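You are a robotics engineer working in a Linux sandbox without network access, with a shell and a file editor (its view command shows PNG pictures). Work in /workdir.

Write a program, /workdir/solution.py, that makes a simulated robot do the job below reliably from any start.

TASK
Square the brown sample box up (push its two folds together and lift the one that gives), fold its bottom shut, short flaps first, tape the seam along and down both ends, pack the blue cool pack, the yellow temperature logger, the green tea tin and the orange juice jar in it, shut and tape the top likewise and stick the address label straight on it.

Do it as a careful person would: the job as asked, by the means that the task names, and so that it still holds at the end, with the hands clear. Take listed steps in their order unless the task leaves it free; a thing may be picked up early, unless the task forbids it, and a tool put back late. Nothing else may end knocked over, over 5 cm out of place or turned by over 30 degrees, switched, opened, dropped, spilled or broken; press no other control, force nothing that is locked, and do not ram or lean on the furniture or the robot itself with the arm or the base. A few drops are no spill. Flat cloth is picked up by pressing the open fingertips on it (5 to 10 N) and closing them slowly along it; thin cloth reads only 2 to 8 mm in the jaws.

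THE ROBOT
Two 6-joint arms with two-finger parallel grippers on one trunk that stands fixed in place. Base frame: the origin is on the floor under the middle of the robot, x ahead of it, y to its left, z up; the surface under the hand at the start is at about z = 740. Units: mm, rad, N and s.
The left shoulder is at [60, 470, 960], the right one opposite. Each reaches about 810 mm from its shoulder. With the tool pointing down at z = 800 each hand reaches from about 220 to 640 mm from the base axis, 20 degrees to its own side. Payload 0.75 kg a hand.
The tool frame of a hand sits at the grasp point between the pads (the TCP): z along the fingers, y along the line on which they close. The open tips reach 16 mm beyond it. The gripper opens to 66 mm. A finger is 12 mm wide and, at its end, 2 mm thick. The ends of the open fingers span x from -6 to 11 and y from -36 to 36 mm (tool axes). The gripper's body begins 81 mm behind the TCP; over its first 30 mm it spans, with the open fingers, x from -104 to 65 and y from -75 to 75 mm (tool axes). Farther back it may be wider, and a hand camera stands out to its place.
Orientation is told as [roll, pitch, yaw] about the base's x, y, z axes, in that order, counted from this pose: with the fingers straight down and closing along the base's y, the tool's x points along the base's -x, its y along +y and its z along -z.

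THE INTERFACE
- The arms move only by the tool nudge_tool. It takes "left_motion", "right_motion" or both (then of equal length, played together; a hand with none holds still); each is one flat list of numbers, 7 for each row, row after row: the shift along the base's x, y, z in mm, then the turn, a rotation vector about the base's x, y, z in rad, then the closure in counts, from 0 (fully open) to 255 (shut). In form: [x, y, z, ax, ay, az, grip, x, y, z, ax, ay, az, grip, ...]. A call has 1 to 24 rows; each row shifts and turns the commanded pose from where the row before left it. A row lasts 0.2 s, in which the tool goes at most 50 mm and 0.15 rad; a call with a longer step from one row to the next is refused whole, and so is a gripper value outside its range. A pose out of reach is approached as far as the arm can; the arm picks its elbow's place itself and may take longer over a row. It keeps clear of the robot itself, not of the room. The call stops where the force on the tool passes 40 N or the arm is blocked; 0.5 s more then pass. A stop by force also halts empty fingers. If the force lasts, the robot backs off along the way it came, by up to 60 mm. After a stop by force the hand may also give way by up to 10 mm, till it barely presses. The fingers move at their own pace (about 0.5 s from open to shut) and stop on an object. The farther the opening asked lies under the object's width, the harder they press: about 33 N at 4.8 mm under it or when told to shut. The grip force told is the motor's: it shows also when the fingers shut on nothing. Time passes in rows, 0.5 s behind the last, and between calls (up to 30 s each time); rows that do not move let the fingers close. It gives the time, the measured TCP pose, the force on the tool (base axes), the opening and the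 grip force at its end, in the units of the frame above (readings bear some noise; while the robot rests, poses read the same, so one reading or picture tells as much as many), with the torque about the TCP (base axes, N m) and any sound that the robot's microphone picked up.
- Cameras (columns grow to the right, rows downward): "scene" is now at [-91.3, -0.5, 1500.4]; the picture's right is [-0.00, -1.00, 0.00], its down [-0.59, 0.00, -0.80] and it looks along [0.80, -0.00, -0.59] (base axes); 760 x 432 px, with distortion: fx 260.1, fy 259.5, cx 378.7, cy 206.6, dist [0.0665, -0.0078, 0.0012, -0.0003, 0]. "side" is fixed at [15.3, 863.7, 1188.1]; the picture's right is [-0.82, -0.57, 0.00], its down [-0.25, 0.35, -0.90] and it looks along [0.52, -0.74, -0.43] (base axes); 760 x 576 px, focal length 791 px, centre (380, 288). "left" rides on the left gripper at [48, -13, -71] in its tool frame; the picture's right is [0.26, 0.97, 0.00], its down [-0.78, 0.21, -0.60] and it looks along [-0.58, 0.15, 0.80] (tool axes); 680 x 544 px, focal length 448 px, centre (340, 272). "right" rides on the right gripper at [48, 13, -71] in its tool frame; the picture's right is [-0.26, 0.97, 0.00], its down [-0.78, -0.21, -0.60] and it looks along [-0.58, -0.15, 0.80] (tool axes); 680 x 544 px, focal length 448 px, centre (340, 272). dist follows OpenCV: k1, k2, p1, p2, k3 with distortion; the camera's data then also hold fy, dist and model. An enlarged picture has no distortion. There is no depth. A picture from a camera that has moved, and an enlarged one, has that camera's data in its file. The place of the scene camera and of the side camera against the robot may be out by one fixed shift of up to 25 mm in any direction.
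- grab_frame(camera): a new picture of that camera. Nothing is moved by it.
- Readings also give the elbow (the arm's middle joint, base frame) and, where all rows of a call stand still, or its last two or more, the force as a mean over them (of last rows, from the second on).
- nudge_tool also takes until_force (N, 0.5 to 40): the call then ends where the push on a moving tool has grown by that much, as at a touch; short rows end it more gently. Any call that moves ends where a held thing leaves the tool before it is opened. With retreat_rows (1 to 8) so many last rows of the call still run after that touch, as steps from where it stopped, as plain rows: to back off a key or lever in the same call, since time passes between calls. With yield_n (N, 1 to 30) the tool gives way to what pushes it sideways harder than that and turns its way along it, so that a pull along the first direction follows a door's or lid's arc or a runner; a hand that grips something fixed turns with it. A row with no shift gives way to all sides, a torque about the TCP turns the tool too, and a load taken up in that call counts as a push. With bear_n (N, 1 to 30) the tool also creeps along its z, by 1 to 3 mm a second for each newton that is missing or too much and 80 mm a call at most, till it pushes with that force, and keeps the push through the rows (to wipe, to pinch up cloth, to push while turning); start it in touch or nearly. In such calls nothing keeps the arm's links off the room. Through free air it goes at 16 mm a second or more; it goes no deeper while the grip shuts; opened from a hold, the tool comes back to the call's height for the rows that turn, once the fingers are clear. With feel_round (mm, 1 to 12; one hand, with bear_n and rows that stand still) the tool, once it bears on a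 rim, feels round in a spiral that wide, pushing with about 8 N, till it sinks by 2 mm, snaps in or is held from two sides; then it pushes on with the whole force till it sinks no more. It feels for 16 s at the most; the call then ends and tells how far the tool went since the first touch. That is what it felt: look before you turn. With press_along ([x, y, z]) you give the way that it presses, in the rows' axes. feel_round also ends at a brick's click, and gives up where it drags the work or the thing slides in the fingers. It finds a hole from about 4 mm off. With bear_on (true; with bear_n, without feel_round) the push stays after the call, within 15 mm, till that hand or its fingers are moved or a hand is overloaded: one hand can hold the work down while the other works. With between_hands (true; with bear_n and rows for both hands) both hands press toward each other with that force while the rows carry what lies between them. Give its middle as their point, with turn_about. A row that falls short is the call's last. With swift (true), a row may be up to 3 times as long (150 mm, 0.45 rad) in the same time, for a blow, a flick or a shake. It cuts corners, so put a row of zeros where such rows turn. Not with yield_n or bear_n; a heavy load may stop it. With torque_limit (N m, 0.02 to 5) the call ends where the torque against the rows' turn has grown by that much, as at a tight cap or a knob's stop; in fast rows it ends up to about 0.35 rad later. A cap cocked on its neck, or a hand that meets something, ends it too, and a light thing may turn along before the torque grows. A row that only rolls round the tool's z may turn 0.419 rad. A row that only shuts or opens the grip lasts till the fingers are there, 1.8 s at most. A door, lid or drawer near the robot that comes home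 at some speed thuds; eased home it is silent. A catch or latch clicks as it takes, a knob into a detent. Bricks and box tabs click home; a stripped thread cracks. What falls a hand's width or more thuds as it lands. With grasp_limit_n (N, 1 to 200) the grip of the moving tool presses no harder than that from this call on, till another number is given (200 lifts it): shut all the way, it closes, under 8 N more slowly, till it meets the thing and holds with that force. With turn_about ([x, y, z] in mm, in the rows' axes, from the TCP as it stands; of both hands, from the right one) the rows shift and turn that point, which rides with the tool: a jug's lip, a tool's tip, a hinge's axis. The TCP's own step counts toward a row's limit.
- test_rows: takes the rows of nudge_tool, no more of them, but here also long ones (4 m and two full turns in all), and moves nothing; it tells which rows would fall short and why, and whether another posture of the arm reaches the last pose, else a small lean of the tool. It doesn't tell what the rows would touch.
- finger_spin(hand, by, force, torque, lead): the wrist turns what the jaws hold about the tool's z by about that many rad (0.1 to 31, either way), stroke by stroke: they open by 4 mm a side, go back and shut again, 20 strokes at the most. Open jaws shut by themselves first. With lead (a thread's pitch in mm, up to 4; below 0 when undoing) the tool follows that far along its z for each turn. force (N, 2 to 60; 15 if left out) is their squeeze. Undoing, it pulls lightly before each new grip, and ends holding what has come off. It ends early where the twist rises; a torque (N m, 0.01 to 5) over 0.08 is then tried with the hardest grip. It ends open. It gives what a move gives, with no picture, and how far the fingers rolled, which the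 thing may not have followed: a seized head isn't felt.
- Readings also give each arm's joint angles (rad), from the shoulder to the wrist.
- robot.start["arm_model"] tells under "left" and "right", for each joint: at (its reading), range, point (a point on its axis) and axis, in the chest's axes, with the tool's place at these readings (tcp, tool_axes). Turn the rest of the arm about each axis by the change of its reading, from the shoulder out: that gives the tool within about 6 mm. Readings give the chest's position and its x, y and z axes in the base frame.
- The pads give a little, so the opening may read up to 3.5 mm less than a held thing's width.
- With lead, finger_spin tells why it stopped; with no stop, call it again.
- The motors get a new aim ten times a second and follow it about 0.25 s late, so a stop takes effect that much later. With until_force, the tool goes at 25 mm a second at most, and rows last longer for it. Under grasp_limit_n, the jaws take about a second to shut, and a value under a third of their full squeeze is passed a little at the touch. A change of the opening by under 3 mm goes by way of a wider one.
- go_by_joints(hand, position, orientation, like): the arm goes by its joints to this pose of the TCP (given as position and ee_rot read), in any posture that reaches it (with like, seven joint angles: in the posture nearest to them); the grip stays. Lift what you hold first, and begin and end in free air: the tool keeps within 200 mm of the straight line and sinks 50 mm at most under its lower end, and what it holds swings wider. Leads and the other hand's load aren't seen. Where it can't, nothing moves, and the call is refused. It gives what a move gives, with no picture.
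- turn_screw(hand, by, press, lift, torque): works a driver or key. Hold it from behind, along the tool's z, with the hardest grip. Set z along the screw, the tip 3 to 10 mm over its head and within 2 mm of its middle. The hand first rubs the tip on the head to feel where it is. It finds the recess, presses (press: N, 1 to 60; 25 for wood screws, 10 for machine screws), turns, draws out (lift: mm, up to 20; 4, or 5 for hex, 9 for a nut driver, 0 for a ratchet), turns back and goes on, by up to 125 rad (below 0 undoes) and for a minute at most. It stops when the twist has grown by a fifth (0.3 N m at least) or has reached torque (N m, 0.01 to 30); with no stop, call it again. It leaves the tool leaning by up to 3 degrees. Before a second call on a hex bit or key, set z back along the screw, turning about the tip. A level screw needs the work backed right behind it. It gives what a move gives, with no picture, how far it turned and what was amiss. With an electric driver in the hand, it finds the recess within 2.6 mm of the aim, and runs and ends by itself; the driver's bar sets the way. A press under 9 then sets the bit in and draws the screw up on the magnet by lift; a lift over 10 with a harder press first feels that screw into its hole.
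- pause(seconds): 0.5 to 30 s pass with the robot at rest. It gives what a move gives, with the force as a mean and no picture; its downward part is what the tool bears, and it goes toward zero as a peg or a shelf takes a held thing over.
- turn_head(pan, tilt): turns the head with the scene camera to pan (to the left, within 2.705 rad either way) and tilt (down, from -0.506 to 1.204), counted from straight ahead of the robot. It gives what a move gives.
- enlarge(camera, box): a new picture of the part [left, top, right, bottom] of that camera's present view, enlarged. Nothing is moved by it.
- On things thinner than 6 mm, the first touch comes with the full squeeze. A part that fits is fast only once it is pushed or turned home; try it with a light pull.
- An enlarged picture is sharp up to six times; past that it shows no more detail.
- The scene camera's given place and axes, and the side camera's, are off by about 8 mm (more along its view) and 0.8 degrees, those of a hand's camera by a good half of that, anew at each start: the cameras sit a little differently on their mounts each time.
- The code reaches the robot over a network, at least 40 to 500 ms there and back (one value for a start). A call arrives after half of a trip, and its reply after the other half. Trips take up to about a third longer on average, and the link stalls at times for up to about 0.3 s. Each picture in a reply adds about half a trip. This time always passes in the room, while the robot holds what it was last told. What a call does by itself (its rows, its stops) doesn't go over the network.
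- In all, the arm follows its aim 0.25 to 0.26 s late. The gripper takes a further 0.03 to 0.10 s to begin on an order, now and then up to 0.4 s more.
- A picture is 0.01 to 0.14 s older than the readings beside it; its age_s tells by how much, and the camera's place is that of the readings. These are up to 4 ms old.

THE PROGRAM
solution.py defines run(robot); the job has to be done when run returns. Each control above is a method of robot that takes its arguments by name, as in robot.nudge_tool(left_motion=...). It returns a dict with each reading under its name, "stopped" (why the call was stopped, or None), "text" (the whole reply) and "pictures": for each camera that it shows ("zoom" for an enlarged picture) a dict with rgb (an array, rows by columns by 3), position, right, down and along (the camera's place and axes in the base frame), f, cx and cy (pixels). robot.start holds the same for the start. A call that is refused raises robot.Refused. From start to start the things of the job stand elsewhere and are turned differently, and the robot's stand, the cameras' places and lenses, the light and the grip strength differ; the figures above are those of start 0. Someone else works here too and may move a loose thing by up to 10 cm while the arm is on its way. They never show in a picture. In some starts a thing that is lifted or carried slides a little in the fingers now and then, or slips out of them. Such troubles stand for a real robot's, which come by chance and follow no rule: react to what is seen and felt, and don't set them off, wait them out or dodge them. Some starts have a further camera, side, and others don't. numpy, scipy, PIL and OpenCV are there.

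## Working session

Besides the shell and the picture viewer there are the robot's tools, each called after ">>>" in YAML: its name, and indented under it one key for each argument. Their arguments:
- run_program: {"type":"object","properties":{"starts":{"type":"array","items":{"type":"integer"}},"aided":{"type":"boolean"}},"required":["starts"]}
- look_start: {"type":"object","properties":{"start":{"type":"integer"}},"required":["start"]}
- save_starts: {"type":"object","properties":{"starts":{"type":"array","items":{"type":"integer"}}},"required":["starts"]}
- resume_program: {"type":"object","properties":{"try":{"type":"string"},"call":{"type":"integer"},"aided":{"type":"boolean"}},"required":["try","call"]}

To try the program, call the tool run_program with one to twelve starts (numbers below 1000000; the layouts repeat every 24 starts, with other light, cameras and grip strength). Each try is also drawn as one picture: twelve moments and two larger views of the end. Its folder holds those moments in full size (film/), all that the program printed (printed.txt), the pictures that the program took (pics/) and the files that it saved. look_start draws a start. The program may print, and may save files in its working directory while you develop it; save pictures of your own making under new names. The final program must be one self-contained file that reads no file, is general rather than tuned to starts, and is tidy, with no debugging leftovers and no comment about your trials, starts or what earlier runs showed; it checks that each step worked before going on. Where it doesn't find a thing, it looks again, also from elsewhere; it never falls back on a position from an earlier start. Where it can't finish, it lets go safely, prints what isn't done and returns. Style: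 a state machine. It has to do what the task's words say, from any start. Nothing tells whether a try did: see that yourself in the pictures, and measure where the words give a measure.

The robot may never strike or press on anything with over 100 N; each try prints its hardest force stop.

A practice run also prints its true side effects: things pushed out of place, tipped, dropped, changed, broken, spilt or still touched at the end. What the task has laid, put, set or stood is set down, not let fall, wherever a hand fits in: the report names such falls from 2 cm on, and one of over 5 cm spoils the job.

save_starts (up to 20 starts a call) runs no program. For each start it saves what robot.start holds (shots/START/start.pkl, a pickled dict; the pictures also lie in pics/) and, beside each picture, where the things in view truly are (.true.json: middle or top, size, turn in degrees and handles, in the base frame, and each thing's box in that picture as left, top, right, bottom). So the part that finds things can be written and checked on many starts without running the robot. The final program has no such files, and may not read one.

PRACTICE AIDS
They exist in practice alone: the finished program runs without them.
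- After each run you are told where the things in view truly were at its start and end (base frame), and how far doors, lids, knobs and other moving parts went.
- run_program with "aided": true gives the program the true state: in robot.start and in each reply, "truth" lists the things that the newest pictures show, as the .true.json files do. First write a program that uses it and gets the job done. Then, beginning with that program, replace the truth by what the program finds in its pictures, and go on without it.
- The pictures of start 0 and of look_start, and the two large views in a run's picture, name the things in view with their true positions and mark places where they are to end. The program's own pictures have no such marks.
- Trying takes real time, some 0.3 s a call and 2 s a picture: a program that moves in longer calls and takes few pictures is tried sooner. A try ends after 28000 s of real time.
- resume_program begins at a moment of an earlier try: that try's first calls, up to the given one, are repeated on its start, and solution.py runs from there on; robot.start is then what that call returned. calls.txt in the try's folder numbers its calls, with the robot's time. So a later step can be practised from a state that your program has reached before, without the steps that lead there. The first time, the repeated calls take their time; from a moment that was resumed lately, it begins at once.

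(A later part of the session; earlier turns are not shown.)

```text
truly, at the start (base frame, mm): brown sample box middle [485.0, 94.0, 742.0], turned -96.0 degrees; blue cool pack middle [628.0, 291.0, 752.0], turned 127.0 degrees; brown sample box inside top [441.0, 98.0, 828.0], turned -96.0 degrees; yellow temperature logger middle [437.0, 331.0, 750.0], turned -32.0 degrees; green tea tin middle [387.0, 452.0, 760.0], turned 54.0 degrees; orange juice jar middle [355.0, 304.0, 770.0], turned 97.0 degrees; address label middle [562.0, -473.0, 815.0], turned -97.0 degrees; brown sample box back bottom flap middle [376.0, -66.0, 752.0], turned to 0.0 degrees (shut 90.0, open 0.0); brown sample box left bottom flap middle [399.0, 137.0, 749.0], turned to 0.0 degrees (shut 90.0, open 0.0); brown sample box left wall middle [489.0, 129.0, 749.0], turned to 2.0 degrees (shut 90.0, open 0.0); brown sample box front bottom flap middle [392.0, 103.0, 742.0], turned to 0.0 degrees (shut 90.0, open 0.0); brown sample box back wall middle [469.0, -76.0, 752.0], turned to 178.0 degrees (shut 90.0, open 0.0); brown sample box left top flap middle [578.0, 120.0, 749.0], turned to 0.0 degrees (shut 90.0, open 0.0); brown sample box front top flap middle [579.0, 84.0, 742.0], turned to 0.0 degrees (shut 90.0, open 0.0); brown sample box back top flap middle [562.0, -85.0, 752.0], turned to 0.0 degrees (shut 90.0, open 0.0); red tape gun middle [449.0, -303.0, 769.0], turned 10.0 degrees
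truly, at the end (base frame, mm): brown sample box middle [433.0, 29.0, 792.0], turned -35.0 degrees; blue cool pack middle [378.0, -49.0, 759.0], turned 144.0 degrees; brown sample box inside top [383.0, -42.0, 748.0], turned -35.0 degrees; yellow temperature logger middle [379.0, -53.0, 781.0], turned -39.0 degrees; green tea tin middle [417.0, 6.0, 763.0], turned -148.0 degrees; orange juice jar middle [344.0, -91.0, 774.0], turned 54.0 degrees; address label middle [353.0, -79.0, 845.0], turned -125.0 degrees; red tape gun middle [479.0, -305.0, 769.0], turned -2.0 degrees; label feeder middle [587.0, -476.0, 777.0], turned -97.0 degrees
truly, parts that move: brown sample box back bottom flap turns from 90 (shut) to 0 (open) degrees: 0 at the start, 0 to 90.3 on the way, 90 at the end; brown sample box left bottom flap turns from 90 (shut) to 0 (open) degrees: 0 at the start, 0 to 159.3 on the way, 89.7 at the end; brown sample box left wall turns from 90 (shut) to 0 (open) degrees: 2 at the start, 2 to 135 on the way, 90 at the end; brown sample box front bottom flap turns from 90 (shut) to 0 (open) degrees: 0 at the start, 0 to 90.3 on the way, 90 at the end; brown sample box back wall turns from 90 (shut) to 0 (open) degrees: 178 at the start, 45 to 178 on the way, 90 at the end; brown sample box left top flap turns from 90 (shut) to 0 (open) degrees: 0 at the start, 0 to 159.3 on the way, 90 at the end; brown sample box front top flap turns from 90 (shut) to 0 (open) degrees: 0 at the start, -66.8 to 90.3 on the way, 90.2 at the end; brown sample box back top flap turns from 90 (shut) to 0 (open) degrees: 0 at the start, -69.5 to 90.3 on the way, 90.3 at the end
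hang q 0.93 b 60 askew -4.9
label q 1.0 [-3.5 -2.2  0.6]
The parcel is done.
ended in done top call 549
real 1499 cpu 35

start 149: the program ran to its end; ended at 1137 s after 590 calls; force stops 0; side effects: none; picture: runs/080_start149/film.png
truly, at the start (base frame, mm): brown sample box middle [456.0, 127.0, 742.0], turned -107.0 degrees; blue cool pack middle [643.0, 384.0, 752.0], turned 6.0 degrees; brown sample box inside top [413.0, 140.0, 828.0], turned -107.0 degrees; yellow temperature logger middle [482.0, 451.0, 750.0], turned -67.0 degrees; green tea tin middle [386.0, 446.0, 760.0], turned 140.0 degrees; orange juice jar middle [402.0, 351.0, 770.0], turned -39.0 degrees; address label middle [485.0, -493.0, 815.0], turned -71.0 degrees; brown sample box back bottom flap middle [317.0, -9.0, 752.0], turned to 0.0 degrees (shut 90.0, open 0.0); brown sample box back wall middle [407.0, -36.0, 752.0], turned to 178.0 degrees (shut 90.0, open 0.0); brown sample box back top flap middle [497.0, -63.0, 752.0], turned to 0.0 degrees (shut 90.0, open 0.0); brown sample box front bottom flap middle [366.0, 154.0, 742.0], turned to 0.0 degrees (shut 90.0, open 0.0); brown sample box left bottom flap middle [380.0, 187.0, 749.0], turned to 0.0 degrees (shut 90.0, open 0.0); brown sample box left wall middle [466.0, 161.0, 749.0], turned to 2.0 degrees (shut 90.0, open 0.0); brown sample box front top flap middle [546.0, 100.0, 742.0], turned to 0.0 degrees (shut 90.0, open 0.0); brown sample box left top flap middle [552.0, 135.0, 749.0], turned to 0.0 degrees (shut 90.0, open 0.0); red tape gun middle [543.0, -284.0, 769.0], turned -6.0 degrees
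truly, at the end (base frame, mm): brown sample box middle [413.0, 47.0, 792.0], turned -44.0 degrees; blue cool pack middle [350.0, -22.0, 759.0], turned -44.0 degrees; brown sample box inside top [354.0, -16.0, 748.0], turned -44.0 degrees; yellow temperature logger middle [343.0, -19.0, 781.0], turned 136.0 degrees; green tea tin middle [391.0, 23.0, 763.0], turned -73.0 degrees; orange juice jar middle [311.0, -63.0, 774.0], turned -44.0 degrees; address label middle [324.0, -48.0, 845.0], turned -132.0 degrees; label feeder middle [510.0, -485.0, 777.0], turned -71.0 degrees
truly, parts that move: brown sample box back bottom flap turns from 90 (shut) to 0 (open) degrees: 0 at the start, 0 to 90.4 on the way, 90 at the end; brown sample box back wall turns from 90 (shut) to 0 (open) degrees: 178 at the start, 45.2 to 178 on the way, 90.1 at the end; brown sample box back top flap turns from 90 (shut) to 0 (open) degrees: 0 at the start, -70.9 to 90.4 on the way, 90.3 at the end; brown sample box front bottom flap turns from 90 (shut) to 0 (open) degrees: 0 at the start, 0 to 90.4 on the way, 90 at the end; brown sample box left bottom flap turns from 90 (shut) to 0 (open) degrees: 0 at the start, 0 to 158.9 on the way, 89.7 at the end; brown sample box left wall turns from 90 (shut) to 0 (open) degrees: 2 at the start, 2 to 134.8 on the way, 89.9 at the end; brown sample box front top flap turns from 90 (shut) to 0 (open) degrees: 0 at the start, -66.8 to 90.4 on the way, 90.2 at the end; brown sample box left top flap turns from 90 (shut) to 0 (open) degrees: 0 at the start, 0 to 159.1 on the way, 90 at the end
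187 Trouble in return_gun: stopped in row 13 (right hand): the held thing left the tool
hang q 0.86 b 60 askew -0.3
label q 1.0 [0.4 1.3 0.9]
The parcel is done.
ended in done top call 590 TQ r fetch_gun b far 11.6;
real 1642 cpu 42

start 150: the program ran to its end; ended at 1094 s after 595 calls; force stops 0; side effects: none; picture: runs/080_start150/film.png
truly, at the start (base frame, mm): brown sample box middle [459.0, 48.0, 742.0], turned -82.0 degrees; blue cool pack middle [453.0, 355.0, 752.0], turned -19.0 degrees; brown sample box inside top [415.0, 42.0, 828.0], turned -82.0 degrees; yellow temperature logger middle [681.0, 257.0, 750.0], turned -97.0 degrees; green tea tin middle [332.0, 302.0, 760.0], turned 48.0 degrees; orange juice jar middle [561.0, 248.0, 770.0], turned 8.0 degrees; address label middle [421.0, -567.0, 815.0], turned -94.0 degrees; brown sample box back bottom flap middle [391.0, -134.0, 752.0], turned to 0.0 degrees (shut 90.0, open 0.0); brown sample box back wall middle [484.0, -120.0, 752.0], turned to 178.0 degrees (shut 90.0, open 0.0); brown sample box front bottom flap middle [366.0, 34.0, 742.0], turned to 0.0 degrees (shut 90.0, open 0.0); brown sample box left bottom flap middle [365.0, 70.0, 749.0], turned to 0.0 degrees (shut 90.0, open 0.0); brown sample box left wall middle [454.0, 83.0, 749.0], turned to 2.0 degrees (shut 90.0, open 0.0); brown sample box back top flap middle [577.0, -106.0, 752.0], turned to 0.0 degrees (shut 90.0, open 0.0); brown sample box front top flap middle [552.0, 62.0, 742.0], turned to 0.0 degrees (shut 90.0, open 0.0); brown sample box left top flap middle [543.0, 96.0, 749.0], turned to 0.0 degrees (shut 90.0, open 0.0); red tape gun middle [526.0, -358.0, 769.0], turned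 15.0 degrees
truly, at the end (base frame, mm): brown sample box middle [458.0, 32.0, 792.0], turned -43.0 degrees; blue cool pack middle [393.0, -37.0, 759.0], turned -44.0 degrees; brown sample box inside top [399.0, -32.0, 748.0], turned -43.0 degrees; yellow temperature logger middle [392.0, -38.0, 781.0], turned -43.0 degrees; green tea tin middle [438.0, 11.0, 763.0], turned -132.0 degrees; orange juice jar middle [356.0, -77.0, 774.0], turned -43.0 degrees; address label middle [369.0, -62.0, 845.0], turned -132.0 degrees; label feeder middle [447.0, -569.0, 777.0], turned -95.0 degrees; red tape gun middle [531.0, -360.0, 769.0], turned 15.0 degrees
truly, parts that move: brown sample box back bottom flap turns from 90 (shut) to 0 (open) degrees: 0 at the start, 0 to 90.3 on the way, 90 at the end; brown sample box back wall turns from 90 (shut) to 0 (open) degrees: 178 at the start, 45 to 178 on the way, 90.1 at the end; brown sample box front bottom flap turns from 90 (shut) to 0 (open) degrees: 0 at the start, 0 to 90.3 on the way, 90 at the end; brown sample box left bottom flap turns from 90 (shut) to 0 (open) degrees: 0 at the start, 0 to 158.9 on the way, 89.7 at the end; brown sample box left wall turns from 90 (shut) to 0 (open) degrees: 2 at the start, 2 to 135 on the way, 89.9 at the end; brown sample box back top flap turns from 90 (shut) to 0 (open) degrees: 0 at the start, -71.9 to 90.3 on the way, 90.3 at the end; brown sample box front top flap turns from 90 (shut) to 0 (open) degrees: 0 at the start, -69.6 to 90.3 on the way, 90.2 at the end; brown sample box left top flap turns from 90 (shut) to 0 (open) degrees: 0 at the start, 0 to 159.2 on the way, 90 at the end
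261 Trouble in pack: stopped in row 8 (left hand): the held thing left the tool
271 Trouble in check_packed: the cool pack is not in the box
hang q 0.88 b 60 askew 0.2
label q 1.0 [-2.5  2.5  0.9]
The parcel is done.
ended in done top call 595 TQ r tape t far 10.6;
real 1680 cpu 38

start 151: the program ran to its end; ended at 1483 s after 723 calls; force stops 0; side effects: none; picture: runs/080_start151/film.png
truly, at the start (base frame, mm): brown sample box middle [414.0, 61.0, 742.0], turned -83.0 degrees; blue cool pack middle [502.0, 464.0, 752.0], turned -8.0 degrees; brown sample box inside top [369.0, 55.0, 828.0], turned -83.0 degrees; yellow temperature logger middle [430.0, 342.0, 750.0], turned 27.0 degrees; green tea tin middle [346.0, 442.0, 760.0], turned 80.0 degrees; orange juice jar middle [470.0, 251.0, 770.0], turned -173.0 degrees; address label middle [384.0, -498.0, 815.0], turned -83.0 degrees; brown sample box front bottom flap middle [320.0, 49.0, 742.0], turned to 0.0 degrees (shut 90.0, open 0.0); brown sample box back bottom flap middle [341.0, -119.0, 752.0], turned to 0.0 degrees (shut 90.0, open 0.0); brown sample box left bottom flap middle [320.0, 84.0, 749.0], turned to 0.0 degrees (shut 90.0, open 0.0); brown sample box back wall middle [435.0, -108.0, 752.0], turned to 178.0 degrees (shut 90.0, open 0.0); brown sample box left wall middle [409.0, 96.0, 749.0], turned to 2.0 degrees (shut 90.0, open 0.0); brown sample box front top flap middle [507.0, 72.0, 742.0], turned to 0.0 degrees (shut 90.0, open 0.0); brown sample box back top flap middle [528.0, -96.0, 752.0], turned to 0.0 degrees (shut 90.0, open 0.0); brown sample box left top flap middle [498.0, 107.0, 749.0], turned to 0.0 degrees (shut 90.0, open 0.0);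 red tape gun middle [407.0, -305.0, 769.0], turned 2.0 degrees
truly, at the end (base frame, mm): brown sample box middle [419.0, 45.0, 792.0], turned -42.0 degrees; blue cool pack middle [356.0, -27.0, 759.0], turned -42.0 degrees; brown sample box inside top [362.0, -20.0, 748.0], turned -42.0 degrees; yellow temperature logger middle [353.0, -26.0, 781.0], turned 138.0 degrees; green tea tin middle [399.0, 23.0, 763.0], turned -137.0 degrees; orange juice jar middle [322.0, -64.0, 774.0], turned 139.0 degrees; address label middle [334.0, -54.0, 845.0], turned -132.0 degrees; label feeder middle [410.0, -495.0, 777.0], turned -83.0 degrees; red tape gun middle [411.0, -297.0, 769.0], turned 1.0 degrees
truly, parts that move: brown sample box front bottom flap turns from 90 (shut) to 0 (open) degrees: 0 at the start, 0 to 90.3 on the way, 90 at the end; brown sample box back bottom flap turns from 90 (shut) to 0 (open) degrees: 0 at the start, 0 to 90.3 on the way, 90 at the end; brown sample box left bottom flap turns from 90 (shut) to 0 (open) degrees: 0 at the start, 0 to 158.6 on the way, 89.7 at the end; brown sample box back wall turns from 90 (shut) to 0 (open) degrees: 178 at the start, 45 to 178 on the way, 89.2 at the end; brown sample box left wall turns from 90 (shut) to 0 (open) degrees: 2 at the start, 2 to 135 on the way, 90.8 at the end; brown sample box front top flap turns from 90 (shut) to 0 (open) degrees: 0 at the start, -68.1 to 90.3 on the way, 90.2 at the end; brown sample box back top flap turns from 90 (shut) to 0 (open) degrees: 0 at the start, -69.1 to 90.3 on the way, 90.3 at the end; brown sample box left top flap turns from 90 (shut) to 0 (open) degrees: 0 at the start, 0 to 159.3 on the way, 90 at the end
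218 Trouble in check_tape: the tape has gaps
311 Trouble in turn_over: a pose was out of reach
392 Trouble in pack: stopped in row 8 (left hand): the held thing left the tool
402 Trouble in check_packed: the cool pack is not in the box
604 Trouble in return_gun: stopped in row 8 (right hand): the held thing left the tool
hang q 0.85 b 44 askew -2.5
label q 1.0 [ 1.9  1.4 -0.7]
The parcel is done.
ended in done top call 723
real 2145 cpu 53

start 153: the program ran to its end; ended at 1408 s after 639 calls; force stops 0; side effects: none; picture: runs/080_start153/film.png
truly, at the start (base frame, mm): brown sample box middle [380.0, 17.0, 742.0], turned -94.0 degrees; blue cool pack middle [487.0, 307.0, 752.0], turned 177.0 degrees; brown sample box inside top [336.0, 20.0, 828.0], turned -94.0 degrees; yellow temperature logger middle [428.0, 439.0, 750.0], turned 36.0 degrees; green tea tin middle [298.0, 250.0, 760.0], turned 47.0 degrees; orange juice jar middle [451.0, 192.0, 770.0], turned 19.0 degrees; address label middle [454.0, -576.0, 815.0], turned -57.0 degrees; brown sample box back bottom flap middle [274.0, -146.0, 752.0], turned to 0.0 degrees (shut 90.0, open 0.0); brown sample box front bottom flap middle [287.0, 24.0, 742.0], turned to 0.0 degrees (shut 90.0, open 0.0); brown sample box back wall middle [368.0, -153.0, 752.0], turned to 178.0 degrees (shut 90.0, open 0.0); brown sample box left bottom flap middle [293.0, 58.0, 749.0], turned to 0.0 degrees (shut 90.0, open 0.0); brown sample box left wall middle [383.0, 52.0, 749.0], turned to 2.0 degrees (shut 90.0, open 0.0); brown sample box back top flap middle [461.0, -160.0, 752.0], turned to 0.0 degrees (shut 90.0, open 0.0); brown sample box front top flap middle [474.0, 10.0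, 742.0], turned to 0.0 degrees (shut 90.0, open 0.0); brown sample box left top flap middle [472.0, 45.0, 749.0], turned to 0.0 degrees (shut 90.0, open 0.0)
truly, at the end (base frame, mm): brown sample box middle [397.0, 35.0, 792.0], turned -34.0 degrees; blue cool pack middle [345.0, -42.0, 759.0], turned 145.0 degrees; brown sample box inside top [349.0, -37.0, 748.0], turned -34.0 degrees; yellow temperature logger middle [344.0, -46.0, 781.0], turned 145.0 degrees; green tea tin middle [381.0, 12.0, 763.0], turned -103.0 degrees; orange juice jar middle [311.0, -87.0, 774.0], turned -124.0 degrees; address label middle [320.0, -76.0, 845.0], turned -123.0 degrees; label feeder middle [476.0, -562.0, 777.0], turned -57.0 degrees; red tape gun middle [513.0, -343.0, 769.0], turned -7.0 degrees
truly, parts that move: brown sample box back bottom flap turns from 90 (shut) to 0 (open) degrees: 0 at the start, 0 to 90.4 on the way, 90 at the end; brown sample box front bottom flap turns from 90 (shut) to 0 (open) degrees: 0 at the start, 0 to 90.4 on the way, 90 at the end; brown sample box back wall turns from 90 (shut) to 0 (open) degrees: 178 at the start, 46.6 to 178 on the way, 90.3 at the end; brown sample box left bottom flap turns from 90 (shut) to 0 (open) degrees: 0 at the start, 0 to 158.6 on the way, 89.7 at the end; brown sample box left wall turns from 90 (shut) to 0 (open) degrees: 2 at the start, 2 to 133.4 on the way, 89.7 at the end; brown sample box back top flap turns from 90 (shut) to 0 (open) degrees: 0 at the start, -71.1 to 90.4 on the way, 90.3 at the end; brown sample box front top flap turns from 90 (shut) to 0 (open) degrees: 0 at the start, -67.5 to 90.4 on the way, 90.2 at the end; brown sample box left top flap turns from 90 (shut) to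 0 (open) degrees: 0 at the start, 0 to 159.1 on the way, 90 at the end
272 Trouble in pack: stopped in row 8 (left hand): the held thing left the tool
282 Trouble in check_packed: the cool pack is not in the box
393 Trouble in pack: stopped in row 7 (left hand): the held thing left the tool
403 Trouble in check_packed: the juice jar is not in the box
hang q 0.83 b 44 askew -0.2
label q 1.0 [-3.6 -3.1  0.9]
The parcel is done.
ended in done top call 639
real 1995 cpu 46

start 154: the program ran to its end; ended at 1097 s after 519 calls; force stops 0; side effects: none; picture: runs/080_start154/film.png
truly, at the start (base frame, mm): brown sample box middle [400.0, 33.0, 742.0], turned -76.0 degrees; blue cool pack middle [594.0, 260.0, 752.0], turned 79.0 degrees; brown sample box inside top [356.0, 23.0, 828.0], turned -76.0 degrees; yellow temperature logger middle [446.0, 345.0, 750.0], turned 122.0 degrees; green tea tin middle [291.0, 262.0, 760.0], turned -93.0 degrees; orange juice jar middle [383.0, 221.0, 770.0], turned 175.0 degrees; address label middle [436.0, -540.0, 815.0], turned -90.0 degrees; brown sample box front bottom flap middle [309.0, 11.0, 742.0], turned to 0.0 degrees (shut 90.0, open 0.0); brown sample box left bottom flap middle [304.0, 46.0, 749.0], turned to 0.0 degrees (shut 90.0, open 0.0); brown sample box back bottom flap middle [349.0, -154.0, 752.0], turned to 0.0 degrees (shut 90.0, open 0.0); brown sample box left wall middle [391.0, 68.0, 749.0], turned to 2.0 degrees (shut 90.0, open 0.0); brown sample box back wall middle [440.0, -132.0, 752.0], turned to 178.0 degrees (shut 90.0, open 0.0); brown sample box left top flap middle [479.0, 89.0, 749.0], turned to 0.0 degrees (shut 90.0, open 0.0); brown sample box front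 top flap middle [491.0, 56.0, 742.0], turned to 0.0 degrees (shut 90.0, open 0.0); brown sample box back top flap middle [531.0, -109.0, 752.0], turned to 0.0 degrees (shut 90.0, open 0.0)
truly, at the end (base frame, mm): brown sample box middle [393.0, 44.0, 792.0], turned -34.0 degrees; blue cool pack middle [343.0, -34.0, 759.0], turned 146.0 degrees; brown sample box inside top [344.0, -28.0, 748.0], turned -34.0 degrees; yellow temperature logger middle [341.0, -34.0, 781.0], turned 146.0 degrees; green tea tin middle [378.0, 20.0, 763.0], turned 62.0 degrees; orange juice jar middle [310.0, -81.0, 774.0], turned 146.0 degrees; address label middle [320.0, -64.0, 845.0], turned -124.0 degrees; label feeder middle [462.0, -540.0, 777.0], turned -91.0 degrees; red tape gun middle [490.0, -348.0, 769.0], turned -7.0 degrees
truly, parts that move: brown sample box front bottom flap turns from 90 (shut) to 0 (open) degrees: 0 at the start, 0 to 90.4 on the way, 90 at the end; brown sample box left bottom flap turns from 90 (shut) to 0 (open) degrees: 0 at the start, 0 to 158.6 on the way, 89.7 at the end; brown sample box back bottom flap turns from 90 (shut) to 0 (open) degrees: 0 at the start, 0 to 90.4 on the way, 90 at the end; brown sample box left wall turns from 90 (shut) to 0 (open) degrees: 2 at the start, 2 to 135 on the way, 89.7 at the end; brown sample box back wall turns from 90 (shut) to 0 (open) degrees: 178 at the start, 45 to 178 on the way, 90.3 at the end; brown sample box left top flap turns from 90 (shut) to 0 (open) degrees: 0 at the start, 0 to 158.9 on the way, 90.1 at the end; brown sample box front top flap turns from 90 (shut) to 0 (open) degrees: 0 at the start, -69 to 90.4 on the way, 90.2 at the end; brown sample box back top flap turns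 from 90 (shut) to 0 (open) degrees: 0 at the start, -71.9 to 90.4 on the way, 90.3 at the end
hang q 0.90 b 60 askew -1.1
label q 1.0 [-1.   1.  -0.1]
The parcel is done.
ended in done top call 519
real 1606 cpu 33
```

```bash
cd /workdir; python3 dev/a60.py 080; for s in 137 146 151; do grep -h "^  !" runs/080_start$s/notes.txt | grep -i "reach" | cut -c1-420; done
```

```text
  ! 281 ["left hand out of reach, approached as far as the arm can: row 6 (row 6: the arm can't take that pose from this posture; short by 12.0 mm and 0.017 rad)"]
  ! 303 ["left hand out of reach, approached as far as the arm can: row 3 (row 3: the arm can't take that pose from this posture; short by 7.0 mm and 0.0 rad)"]
  ! 305 ["left hand out of reach, approached as far as the arm can: row 1 (row 1: the arm can't take that pose from this posture; short by 23.0 mm and 0.017 rad)"]
  ! 354 ["left hand out of reach, approached as far as the arm can: row 12 (row 12: the arm can't take that pose from this posture; short by 14.0 mm and 0.017 rad)"]
  ! 321 ['left hand out of reach, approached as far as the arm can: row 8 (row 8: joint 4, 6 at its end (1 is at the shoulder); short by 16.0 mm and 0.07 rad)']
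  ! 311 ["left hand out of reach, approached as far as the arm can: row 4 (row 4: the arm would meet the robot's body; short by 3.0 mm and 0.0 rad)"]Traceback (most recent call last):
  File "/workdir/dev/a60.py", line 15, in <module>
    n=int(l.split()[1]); top=[d for d in S if d['n']<=n][-1]['state']['box'].top; v=load(f'{r}/views/{n:04d}_right'); h=load(sorted(f for f in glob.glob(r+'/views/*head.png') if int(f[-13:-9])<n)[-1][:-4])
                                                                                    ~~~~^^^^^^^^^^^^^^^^^^^^^^^^^^^^
  File "/workdir/dev/a60.py", line 7, in load
    d=pickle.load(open(f+'.pkl','rb')); v=View.__new__(View); v.__dict__.update(d); v.rgb=cv2.imread(f+'.png')[...,::-1].copy(); v.masks={}
                  ~~~~^^^^^^^^^^^^^^^
FileNotFoundError: [Errno 2] No such file or directory: '/workdir/runs/080_start135/views/0152_right.pkl'
```

```bash
cd /workdir && awk '/== take_gun/{f=1} /== turn_over/{f=0} f' runs/080_start144/notes.txt | grep -v "see box\|trail" | cut -c1-150 | head -100
```

```text
== take_gun bottom call 139 t 270 cpu 16
  140 see tape gun q 0.88  [ 578.8 -228.8] 15.3 [0.] no truth
  M 140 room tape gun box 75 others 18 ease 0.07
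  145 see tape gun q 0.89  [ 578.5 -228.5] 15.3 [0.] true off [-0.3 -0.6  0. ] [ 0.  -0.3  0. ] tilt 0
  M 147 shows the gun 0.28 true off [-0.3 -0.6  0. ] [ 0.  -0.3  0. ] tilt 0
== check_gun bottom call 151 t 292 cpu 17
  153 held tape gun q 1.00 [0.7 0.3 3.  0.  9.6 0. ] w 21.9 true off [ 0.2 -0.1  3.3] [0.2 1.1 3.4] tilt 106
== tape bottom call 154 t 298 cpu 17
    155 roll [-160  -40  148]  -> [-159.2    7.3  -37.8] w 21.9 q4 -1.05
    157 roll [-135.7  -40.   148. ]  -> [-143.6    3.6  -42. ] w 21.9 q4 -1.05
  ! 158 ['heard: rip']
    158 press r 7N off [ 2.   2.1 -0.5] F [10.7 -3.1 -7.4]
    159 roll [-132.7    0.   158. ] (7, 0) -> [-130.5    4.6   -7. ] w 25.3 q4 -1.03
  ! 160 ['heard: rip']
    160 roll [-132.7   35.9  158. ] (7, 0) -> [-130.2    6.3   29.6] w 25.3 q4 -1.00
    161 roll [-135.7   28.   105. ]  -> [-135.2    3.7   24.9] w 21.7 q4 -0.65
    162 roll [-103.   28.   88.]  -> [-101.7    5.7   28.4] w 21.7 q4 -0.41
  ! 163 ['heard: rip']
    163 roll [-103.   12.   85.] (0, -5) -> [-103.2    3.4   18.2] w 21.7 q4 -0.40
  ! 164 ['heard: rip']
    164 roll [-70  12  85] (1, -5) -> [-65.4   5.1  17.7] w 21.7 q4 -0.34
    165 roll [-15  12  80] (1, -5) -> [-11.7   4.   17.1] w 21.7 q4 -0.26
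    170 press l 12N off [-0.8 -2.2 -0.5] F [-6.2  6.2 20.6]
  ! 171 ['heard: snap']
    171 roll [95 12 66] (0, -5) -> [92.2 -1.1  9.9] w 22.6 q4 -0.51
    173 press l 12N off [ 0.8 -4.1 -0.6] F [-4.5  4.2 23. ]
    174 roll [128.  12.  66.] (0, -5) -> [124.3  -0.6   9.7] w 22.7 q4 -0.58
    175 roll [133.6  12.   66. ] (0, -5) -> [140.7   3.4  -4.5] w 22.3 q4 -0.59
    177 roll [140.7  12.   -4. ]  -> [140.2  -9.   11.1] w 24.3 q4 -0.79
    178 roll [134.7  12.   -4. ]  -> [136.   -8.9   8. ] w 24.3 q4 -0.78
  ! 179 ['heard: rip']
    179 press r 7N off [ 2.   0.1 -2.9] F [-6.3 11.4 -7.8] l 14N off [ 1.  -6.3 -0.7] F [-8.4  7.8 23.9]
    180 roll [130.7 -18.    6. ] (-7, 0) -> [126.5  -2.9 -18.9] w 24.4 q4 -0.76
    181 roll [132.7 -18.   58. ] (-4, 0) -> [112.6  -2.6 -17.6] w 24.4 q4 -0.66
  ! 182 ['heard: snap']
    182 roll [150 100  75]  -> [145.9   1.8  97.5] w 23.2 q4 -0.47
== return_gun bottom call 184 t 367 cpu 18
  197 see tape gun q 0.89  [ 583.3 -228.6] 21.5 [0.] no truth
== check_tape bottom call 198 t 399 cpu 19
  M 199 strip [9 9 0 0 0 0 0 0 0 0 0 0]
  M 199 strip [9 0 0]
  T 199 check_tape the seam is not taped
== hold_shut bottom call 203 t 406 cpu 19
    210 press l 14N off [-3.  -3.  -0.7] F [-10.4  14.2  26.8]
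    211 press l 12N off [-3.1 -3.2 -0.6] F [-7.4  8.9 25.9]
== take_gun bottom call 213 t 422 cpu 19
  214 see tape gun q 0.89  [ 583.2 -228.7] 21.4 [0.] no truth
  M 214 room tape gun box 89 others 18 ease 0.05
  219 see tape gun q 0.90  [ 583.2 -228.7] 21.5 [0.] true off [-0.5  0.7  0. ] [-0.3 -0.   0. ] tilt 0
  M 222 shows the gun 0.37 true off [-0.5  0.7  0. ] [-0.3 -0.   0. ] tilt 0
== check_gun bottom call 226 t 445 cpu 20
  228 held tape gun q 1.00 [-0.5  0.2  2.2 -0.   9.3 -0. ] w 22.1 true off [-0.6 -0.3  3.4] [0.3 1.6 2.6] tilt 105
== tape bottom call 229 t 452 cpu 20
    230 roll [-160  -40  148]  -> [-160.7    6.3  -38. ] w 22.1 q4 -1.03
  ! 232 ['heard: rip']
    232 roll [-135.7  -40.   148. ]  -> [-144.     5.6  -42.3] w 22.1 q4 -1.04
    233 press r 7N off [ 3.1  1.2 -0.2] F [11.8 -2.7 -7.4]
    234 roll [-132.7    0.   158. ] (7, 0) -> [-130.9    4.6   -7.4] w 25.1 q4 -1.02
  ! 235 ['heard: rip']
    235 roll [-132.7   32.9  158. ] (7, 0) -> [-130.4    5.5   25.8] w 25.0 q4 -0.99
    236 roll [-135.7   28.   105. ]  -> [-135.8    4.1   26.5] w 21.8 q4 -0.65
    237 roll [-103.   28.   88.]  -> [-100.2    4.9   27.9] w 21.8 q4 -0.41
  ! 238 ['heard: rip']
    238 roll [-103.   12.   85.] (0, -5) -> [-103.5    3.    17.2] w 21.8 q4 -0.42
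  ! 239 ['heard: rip']
    239 roll [-70  12  85] (1, -5) -> [-65.8   4.3  16.4] w 21.8 q4 -0.36
    240 roll [-15  12  80] (1, -5) -> [-9.5  5.4 16.2] w 21.8 q4 -0.28
    245 press l 12N off [ 1.3 -4.4 -0.3] F [-6.8  5.7 20.1]
  ! 246 ['heard: snap']
    246 roll [95 12 66] (0, -5) -> [91.8 -1.2 11.7] w 22.1 q4 -0.53
    248 press l 12N off [ 3.3 -3.3 -0.4] F [-2.9  3.7 21.1]
    249 roll [128.  12.  66.] (0, -5) -> [137.5   2.2  -4.2] w 22.1 q4 -0.58
    251 roll [140.7  12.   -4. ]  -> [139.   -8.   14.4] w 24.6 q4 -0.76
    252 roll [134.7  12.   -4. ]  -> [134.1 -10.    8.5] w 24.6 q4 -0.75
  ! 253 ['heard: rip']
    253 press r 7N off [ 4.2 -1.2 -4.8] F [-4.5  5.6 -6.3] l 14N off [ 2.6 -5.9 -0.9] F [-7.4  6.5 23.9]
    254 roll [130.7 -18.    6. ] (-7, 0) -> [124.9  -4.1 -20.2] w 24.6 q4 -0.75
    255 roll [132.7 -18.   58. ] (-4, 0) -> [113.4  -4.6 -18.2] w 24.6 q4 -0.66
  ! 256 ['heard: snap']
    256 roll [150 100  75]  -> [144.9   1.3  98.9] w 23.0 q4 -0.46
== return_gun bottom call 258 t 519 cpu 21
  271 see tape gun q 0.82  [ 586.3 -228.2] 17.4 [0.] no truth
== check_tape bottom call 272 t 551 cpu 22
  M 273 strip [9 9 0 0 0 0 0 0 0 0 0 0]
  M 273 strip [9 9 0]
  T 273 check_tape the seam is not taped
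== hold_shut bottom call 277 t 558 cpu 22
    284 press l 14N off [-0.7 -3.  -0.7] F [-7.2 11.5 25.9]
    285 press l 13N off [-0.8 -3.3 -0.6] F [-8.  11.  23.5]
== take_gun bottom call 287 t 575 cpu 22
  288 see tape gun q 0.84  [ 586.5 -228.4] 17.3 [0.] no truth
  M 288 room tape gun box 98 others 17 ease 0.07
  293 see tape gun q 0.84  [ 586.3 -228.4] 17.4 [0.] true off [ 0.  -0.1  0. ] [ 0.6 -0.9  0. ] tilt 0
  M 295 shows the gun 0.33 true off [ 0.  -0.1  0. ] [ 0.6 -0.9  0. ] tilt 0
== check_gun bottom call 299 t 598 cpu 24
  301 held tape gun q 1.00 [ 6.5  0.7  3.4  0.   8.3 -0. ] w 22.0 true off [-0.3 -0.7  2.8] [-0.4 -0.5  3.5] tilt 105
== tape bottom call 302 t 604 cpu 24
    303 roll [-160  -40  148]  -> [-161.6    6.8  -36.5] w 22.0 q4 -1.01
    305 roll [-135.7  -40.   148. ]  -> [-143.1    4.8  -43.3] w 22.0 q4 -1.01
  ! 306 ['heard: rip']
```

```bash
cd /workdir && cat dev/a91.py | cut -c1-260; python3 dev/a91.py 080 | cut -c1-200; cat gp | cut -c1-250; sed -n 9,22p dev/a60.py | cut -c1-250
```

```text
import sys,re,subprocess,glob
for d in sorted(glob.glob('/workdir/runs/%s_start*'%sys.argv[1])):
    r=d.split('/')[-1].replace('_start','_'); L=open(d+'/notes.txt').read().split('\n')
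    gp={int(l.split()[0]):l for l in subprocess.run(['./gp',r,'0','9999'],capture_output=True,text=True).stdout.strip().split('\n') if l}
    def z(n):
        if n not in gp: return '   ?   '
        m=re.search(r'yaw (\S+).*read \[(.*?)\] true \[(.*?)\] w (\S+)',gp[n]); return '%3.0f/%3.0f'%(float(m[2].split()[2]),float(m[3].split()[2]))
    P=[int(l.split()[0]) for l in L if 'press r 7N' in l]; st=[l.split()[2] for l in L if l.startswith('== tape')]
    M=[(int(l.split()[1]),l.split('[')[1][:-1]) for l in L if l.startswith('  M') and (' tape [' in l or ' strip [' in l and len(l.split('[')[1].split())==3)]
    i=0
    while i+1<len(P):
        a,b=P[i],P[i+1]
        if b-a>40: i+=1; continue
        m=[x for n,x in M if b<n<b+40]
        print(r,a,'start',z(a-1),z(a),'| end',z(b-1),z(b),z(b+1),z(b+2),'| near, far',m[-2:]); i+=2
080_135 186 start -45/-44 -41/-46 | end  -5/-21  -6/-22 -32/-47 -35/-40 | near, far ['8 8 8', '5 6 6']
080_135 456 start -48/-48 -45/-48 | end -17/-18 -17/-18 -48/-56 -47/-50 | near, far ['8 7 7', '8 8 8']
080_137 169 start -42/-42 -41/-43 | end   9/-19   8/-22 -15/-42 -18/-29 | near, far ['10 10  9', '4 4 6']
080_137 519 start -43/-46 -40/-44 | end  -3/-17  -3/-19 -31/-48 -36/-43 | near, far []
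080_144 158 start -42/-45 -41/-60 | end   8/-17   8/-17 -19/-47 -18/-30 | near, far ['9 0 0']
080_144 233 start -42/-44 -40/-55 | end   8/-21   6/-23 -20/-48 -18/-31 | near, far ['9 9 0']
080_144 306 start -43/-46 -41/-63 | end   9/-23   8/-25 -19/-54 -17/-32 | near, far ['9 8 8', '5 6 6']
080_144 603 start -46/-48 -43/-58 | end  -6/-15  -7/-27 -37/-60 -36/-46 | near, far ['8 8 7', '8 7 9']
080_145 166 start -44/-44 -42/-44 | end   6/-23   6/-22 -20/-47 -21/-33 | near, far ['11 11 11', '4 4 5']
080_145 455 start -48/-47 -46/-48 | end -17/-16 -15/-22 -43/-57 -43/-48 | near, far ['10 10 10', '6 7 9']
080_146 168 start -43/-46 -40/-51 | end   9/-23   6/-25 -21/-51 -21/-34 | near, far ['10  9  9', '4 3 4']
080_146 496 start -44/-49 -41/-52 | end -19/-14 -18/-27 -46/-62 -43/-48 | near, far ['9 9 9', '6 7 8']
080_147 165 start -41/-43 -40/-51 | end -17/-15 -18/-18 -47/-56 -42/-49 | near, far ['10  9  9', '4 4 5']
080_147 429 start -46/-48 -44/-56 | end -18/-16 -18/-35 -47/-71 -43/-51 | near, far ['10 10 10', '5 7 9']
080_148 170 start -41/-43 -40/-43 | end   3/-21   3/-21 -23/-47 -25/-35 | near, far ['9 9 9', '4 3 4']
080_148 460 start -44/-45 -41/-43 | end -18/-19 -16/-19 -41/-55 -42/-47 | near, far ['8 8 8', '5 6 8']
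080_149 159 start -43/-42 -41/-43 | end   8/-21   7/-22 -19/-49 -16/-28 | near, far []
080_149 478 start -43/-43 -42/-44 | end -16/-20 -15/-34 -43/-66 -43/-52 | near, far ['8 7 7', '7 8 8']
080_150 157 start -45/-46 -42/-46 | end   7/-18   7/-18 -20/-45 -20/-31 | near, far ['9 9 9', '5 7 7']
080_150 484 start -45/-46 -44/-50 | end -16/-18 -17/-26 -48/-62 -44/-49 | near, far ['9 9 9', '7 8 9']
080_151 170 start -42/-42 -40/-46 | end -19/-15 -20/-18 -51/-49 -47/-52 | near, far ['10  0  0', '4 5 5']
080_151 253 start -46/-46 -44/-48 | end -16/-14 -16/-12 -44/-56 -41/-48 | near, far ['10  9  9', '4 4 5']
080_151 574 start -46/-48 -44/-46 | end -19/-19 -19/-29 -48/-67 -45/-52 | near, far []
080_153 165 start -43/-46 -41/-48 | end   8/-22   7/-22 -19/-46 -20/-31 | near, far ['9 9 9', '3 3 4']
080_153 546 start -45/-47 -42/-47 | end -18/-23 -18/-28 -45/-62 -46/-54 | near, far ['8 8 9', '5 6 8']
080_154 165 start -41/-45 -41/-60 | end  10/-24   8/-23 -18/-51 -18/-32 | near, far ['9 9 9', '5 5 7']
080_154 423 start -43/-47 -42/-57 | end  -7/-12  -7/-25 -36/-60 -38/-47 | near, far ['8 8 8', '8 8 8']
#!/usr/bin/env python3
# gp run_start first last : true gun in hand / roller over the box
import sys,pickle,glob
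sys.path.insert(0,'/workdir/dev')
import lib
from lib import *
r=glob.glob('/workdir/runs/'+sys.argv[1].replace('_','_start'))[0]
class U(pickle.Unpickler):
    def persistent_load(s,n): return getattr(lib,n)
S={d['n']:d for d in U(open(r+'/snaps.pkl','rb')).load()}
for n,name,k,rep,pics in pickle.load(open(r+'/log.pkl','rb')):
    if int(sys.argv[2])<=n<=int(sys.argv[3]) and n in S:
        d=S[n]; T={t['name']:t for t in rep.get('truth',[])}
        if 'red tape gun' not in T or 'gauge' not in d['state']: continue
        t=T['red tape gun']; a=Arm.__new__(Arm); a.__dict__.update(d['arms'][1]); g=d['state']['gauge']; top=d['state']['box'].top
        G=a.now@inverse(GUN_GRIP); c,h=place(inverse(G)@g,[t['centre'],t['handles'][0]]); c0,h0=ROLL+(-36.8,-10,-1),ROLL+(-130.6,-26.6,-1); H=d['state'].get('held'); G2=a.now@inverse(H.grip) if H else G
        v,v0=c-h,c0-h0; pitch=np.degrees(np.arctan2(v[2],v[0])); yaw=heading(v)-heading(v0)
        F=G@pose(h)@turn(Y,-pitch)@turn(Z,yaw)@pose(-h0)
        print(n,'grip',place(inverse(F),a.now[:3,3]).round()[::2],'pitch %.0f yaw %.0f'%(pitch,yaw),'tilt',t['tilt'],'read',place(inverse(top)@G2,ROLLER).round(),'true',place(inverse(top)@F,ROLLER).round(),'w',a.width,rep.get('heard') or '')
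if __name__=='__main__':
  ims=[]
  for r in sorted(sum([glob.glob(f'/workdir/runs/{p}*') for p in sys.argv[1:]],[])):
    S=U(open(r+'/snaps.pkl','rb')).load()
    for l in open(r+'/notes.txt'):
        if ' M ' in l and ' tape ' in l:
            n=int(l.split()[1]); top=[d for d in S if d['n']<=n][-1]['state']['box'].top; v=load(f'{r}/views/{n:04d}_right'); h=load(sorted(f for f in glob.glob(r+'/views/*head.png') if int(f[-13:-9])<n)[-1][:-4])
            near,far=(top@turn(Z,a)@shift(END,0,0)@turn(Y,90)@shift(40,0,0) for a in(0,180)); a=v.plan(far,40,60,1.5)[::-1,::-1]; a=np.uint8(np.clip(a*(110/np.median(a[...,0])),0,255))
            im=np.vstack([np.zeros((14,81,3),np.uint8),a,h.plan(top,124,60,1.5),h.plan(near,40,60,1.5)]); im=np.pad(im,((0,3),(0,3),(0,0))); cv2.putText(im,r.split('start')[1]+' '+''.join(l.split('[')[1].split()[:3]),(1,11),0,.4,(255,255,0)); ims.app
  ims+=[0*ims[0]]*(-len(ims)%min(len(ims),16)); cv2.imwrite('/workdir/v/m.png',np.vstack([np.hstack(ims[i:i+16]) for i in range(0,len(ims),16)])[...,::-1])
```

```bash
cd /workdir && ./gp 080_144 160 176; ./gp 080_144 238 248;  ./gp 080_144 310 322; echo; for d in runs/080_start* runs/073_start*; do echo -n "${d#runs/} "; awk '/roll \[-15 /{a=$0; sub(/.*->/,"",a); sub(/ w.*/,"",a); h=""} /heard/{h=h $4 $5 $6} /roll \[95 /{b=$0; sub(/.*->/,"",b); sub(/ q4.*/,"",b); printf "%s%s %s | ",a,b,h}' $d/notes.txt | tr -s ' '; echo; done | cut -c1-220 | head -12
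```

```text
160 grip [-1. 25.] pitch -10 yaw 14 tilt 96 read [-130.    6.   30.] true [-143.    5.  -13.] w 25.3 rip
161 grip [-4. 23.] pitch -10 yaw 0 tilt 93 read [-135.    4.   25.] true [-135.    6.   20.] w 21.7 
162 grip [-4. 23.] pitch -10 yaw 0 tilt 92 read [-102.    6.   28.] true [-102.   10.   23.] w 21.7 
163 grip [-3. 23.] pitch -8 yaw -0 tilt 91 read [-103.    3.   18.] true [-102.   11.   14.] w 21.7 rip
164 grip [-3. 24.] pitch -7 yaw -0 tilt 90 read [-65.   5.  18.] true [-65.  18.  14.] w 21.7 rip
165 grip [-2. 24.] pitch -6 yaw -1 tilt 90 read [-12.   4.  17.] true [-9. 19. 14.] w 21.7 
166 grip [-3. 23.] pitch -6 yaw -0 tilt 90 read [-10.   4.  14.] true [-9. 19. 14.] w 21.7 
168 grip [-3. 23.] pitch -6 yaw -0 tilt 90 read [-9.  5. 14.] true [-8. 20. 14.] w 21.7 
169 grip [-3. 24.] pitch -6 yaw -0 tilt 90 read [-9.  5. 14.] true [-8. 20. 14.] w 21.7 
170 grip [-2. 24.] pitch -6 yaw -0 tilt 90 read [-9.  5. 14.] true [-8. 20. 14.] w 21.7 
171 grip [-2. 24.] pitch -5 yaw 3 tilt 87 read [92. -1. 10.] true [85. 19. 13.] w 22.6 snap
172 grip [-2. 24.] pitch -4 yaw 3 tilt 87 read [95. -1. 10.] true [86. 20. 14.] w 22.7 
173 grip [-2. 24.] pitch -4 yaw 4 tilt 87 read [95. -1. 10.] true [84. 19. 15.] w 22.7 
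174 grip [-2. 24.] pitch -4 yaw 3 tilt 87 read [124.  -1.  10.] true [115.  21.  13.] w 22.7 
175 grip [-3. 24.] pitch -4 yaw -1 tilt 86 read [141.   3.  -4.] true [145.  23.  -5.] w 22.3 
238 grip [-1. 23.] pitch -7 yaw -0 tilt 92 read [-103.    3.   17.] true [-103.   12.   14.] w 21.8 rip
239 grip [-1. 24.] pitch -6 yaw -0 tilt 90 read [-66.   4.  16.] true [-65.  18.  14.] w 21.8 rip
240 grip [-0. 24.] pitch -6 yaw -0 tilt 90 read [-10.   5.  16.] true [-8. 18. 14.] w 21.8 
241 grip [-1. 24.] pitch -5 yaw -0 tilt 90 read [-7.  5. 14.] true [-6. 20. 14.] w 21.8 
243 grip [-1. 24.] pitch -5 yaw -0 tilt 90 read [-7.  7. 14.] true [-6. 20. 14.] w 21.8 
244 grip [-1. 24.] pitch -5 yaw -0 tilt 90 read [-7.  7. 14.] true [-6. 20. 14.] w 21.8 
245 grip [-0. 24.] pitch -6 yaw -0 tilt 90 read [-7.  7. 14.] true [-5. 21. 14.] w 21.8 
246 grip [-0. 24.] pitch -4 yaw 1 tilt 88 read [92. -1. 12.] true [88. 17. 13.] w 22.1 snap
247 grip [-1. 23.] pitch -4 yaw 1 tilt 88 read [96. -1. 11.] true [92. 19. 13.] w 22.1 
248 grip [-0. 23.] pitch -4 yaw 2 tilt 88 read [95. -2. 12.] true [90. 18. 14.] w 22.1 
310 grip [-10.  23.] pitch -8 yaw 0 tilt 92 read [-100.    3.   27.] true [-99.  10.  22.] w 21.6 
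311 grip [-9. 23.] pitch -7 yaw -0 tilt 91 read [-101.    4.   18.] true [-99.  14.  14.] w 21.6 rip
312 grip [-8. 23.] pitch -6 yaw -1 tilt 91 read [-63.   3.  18.] true [-59.  15.  14.] w 21.6 rip
313 grip [-8. 23.] pitch -6 yaw -0 tilt 90 read [-9.  2. 18.] true [-8. 17. 14.] w 21.6 rip, rip
314 grip [-8. 24.] pitch -6 yaw 0 tilt 90 read [-7.  3. 14.] true [-7. 17. 14.] w 21.6 
316 grip [-8. 23.] pitch -6 yaw -1 tilt 90 read [-7.  3. 14.] true [-4. 17. 14.] w 21.6 
317 grip [-8. 23.] pitch -6 yaw -1 tilt 90 read [-7.  3. 14.] true [-4. 17. 14.] w 21.6 
318 grip [-8. 23.] pitch -5 yaw -0 tilt 90 read [-7.  4. 14.] true [-5. 20. 14.] w 21.6 
319 grip [-8. 23.] pitch -5 yaw 5 tilt 89 read [92. -2.  8.] true [78. 16. 13.] w 22.7 rip, rip, rip
320 grip [-8. 23.] pitch -4 yaw 5 tilt 89 read [93. -2.  8.] true [77. 17. 14.] w 22.8 
321 grip [-8. 23.] pitch -5 yaw 5 tilt 89 read [93. -2.  8.] true [78. 15. 13.] w 22.8 
322 grip [-7. 23.] pitch -4 yaw 5 tilt 88 read [126.  -1.   7.] true [112.  17.  14.] w 22.8 rip

080_start135  [-9.2 5. 15. ] [91.5 -2.3 12.9] w 22.2 rip,rip,rip'] | [-7.7 3.8 14.4] [92.7 -4. 12.9] w 21.5 rip,rip,rip'] | 
080_start137  [-11.4 3.2 14.3] [91. -3.5 11.9] w 21.9 rip,rip,rip'] | [-11.2 2.3 17.4] [92.5 -4.7 12.4] w 21.8 rip,rip,rip'] | 
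080_start144  [-11.7 4. 17.1] [92.2 -1.1 9.9] w 22.6 snap'] | [-9.5 5.4 16.2] [91.8 -1.2 11.7] w 22.1 snap'] | [-9.3 2.3 17.7] [91.6 -1.8 8. ] w 22.7 rip,rip,rip'] | [-11.1 1.6 18.2] [92.9 -0.9 8.5] w 22.4 rip,rip'] | 
080_start145  [-9.7 5.1 13.3] [93.3 -1.7 12.5] w 21.6 rip,rip,rip'] | [-10.4 3.2 13.6] [91.9 -5.5 11.3] w 21.7 rip,rip,rip'] | 
080_start146  [-9.8 5. 15.4] [92.8 -2. 11.6] w 21.6 rip,rip,rip'] | [-9. 2.2 16.7] [91.6 -1. 10.2] w 22.0 rip,rip,rip'] | 
080_start147  [-11.3 5.5 16.7] [89.8 0.2 11.1] w 22.2 rip,rip,rip'] | [-10.8 2. 18.6] [93.6 -2.1 7.5] w 22.5 rip,rip,rip'] | 
080_start148  [-11.9 6.9 13.4] [90.3 -0.6 12.5] w 21.7 rip,rip,rip'] | [-13.1 2.4 15.3] [90.1 -3.5 12.2] w 21.8 rip,rip,rip'] | 
080_start149  [-11.8 5.5 16.2] [90.9 -1.8 12.4] w 22.1 rip,rip,rip'] | [-10.6 2.6 17.3] [93.5 -3.8 12.3] w 21.6 rip,rip,rip'] | 
080_start150  [-10.7 5.2 15.6] [89.7 -1.2 12.4] w 22.0 rip,rip,rip'] | [-11.4 2.9 16.2] [91. -2.5 12.2] w 22.1 rip,rip,rip'] | 
080_start151  [-11.4 3.2 16.2] [91.9 -1.6 11.6] w 21.8 rip,rip,rip'] | [-10.8 3.5 13.6] [90.4 -3.2 11.3] w 21.6 rip,rip,rip'] | [-10.3 2.8 15.9] [93.7 -3.2 11.5] w 21.8 rip,rip,rip'] | 
080_start153  [-13.7 5. 15.3] [91. -1.6 12.5] w 21.8 rip,rip,rip'] | [-12.3 2.9 15.3] [92.2 -1.2 11.6] w 22.2 rip,rip,rip'] | 
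080_start154  [-13. 4.9 17.5] [90.1 -1.9 11.3] w 21.7 rip,rip,rip'] | [-13.9 2.5 18.1] [91.6 -1. 8.1] w 22.7 rip,rip,rip'] | 
```

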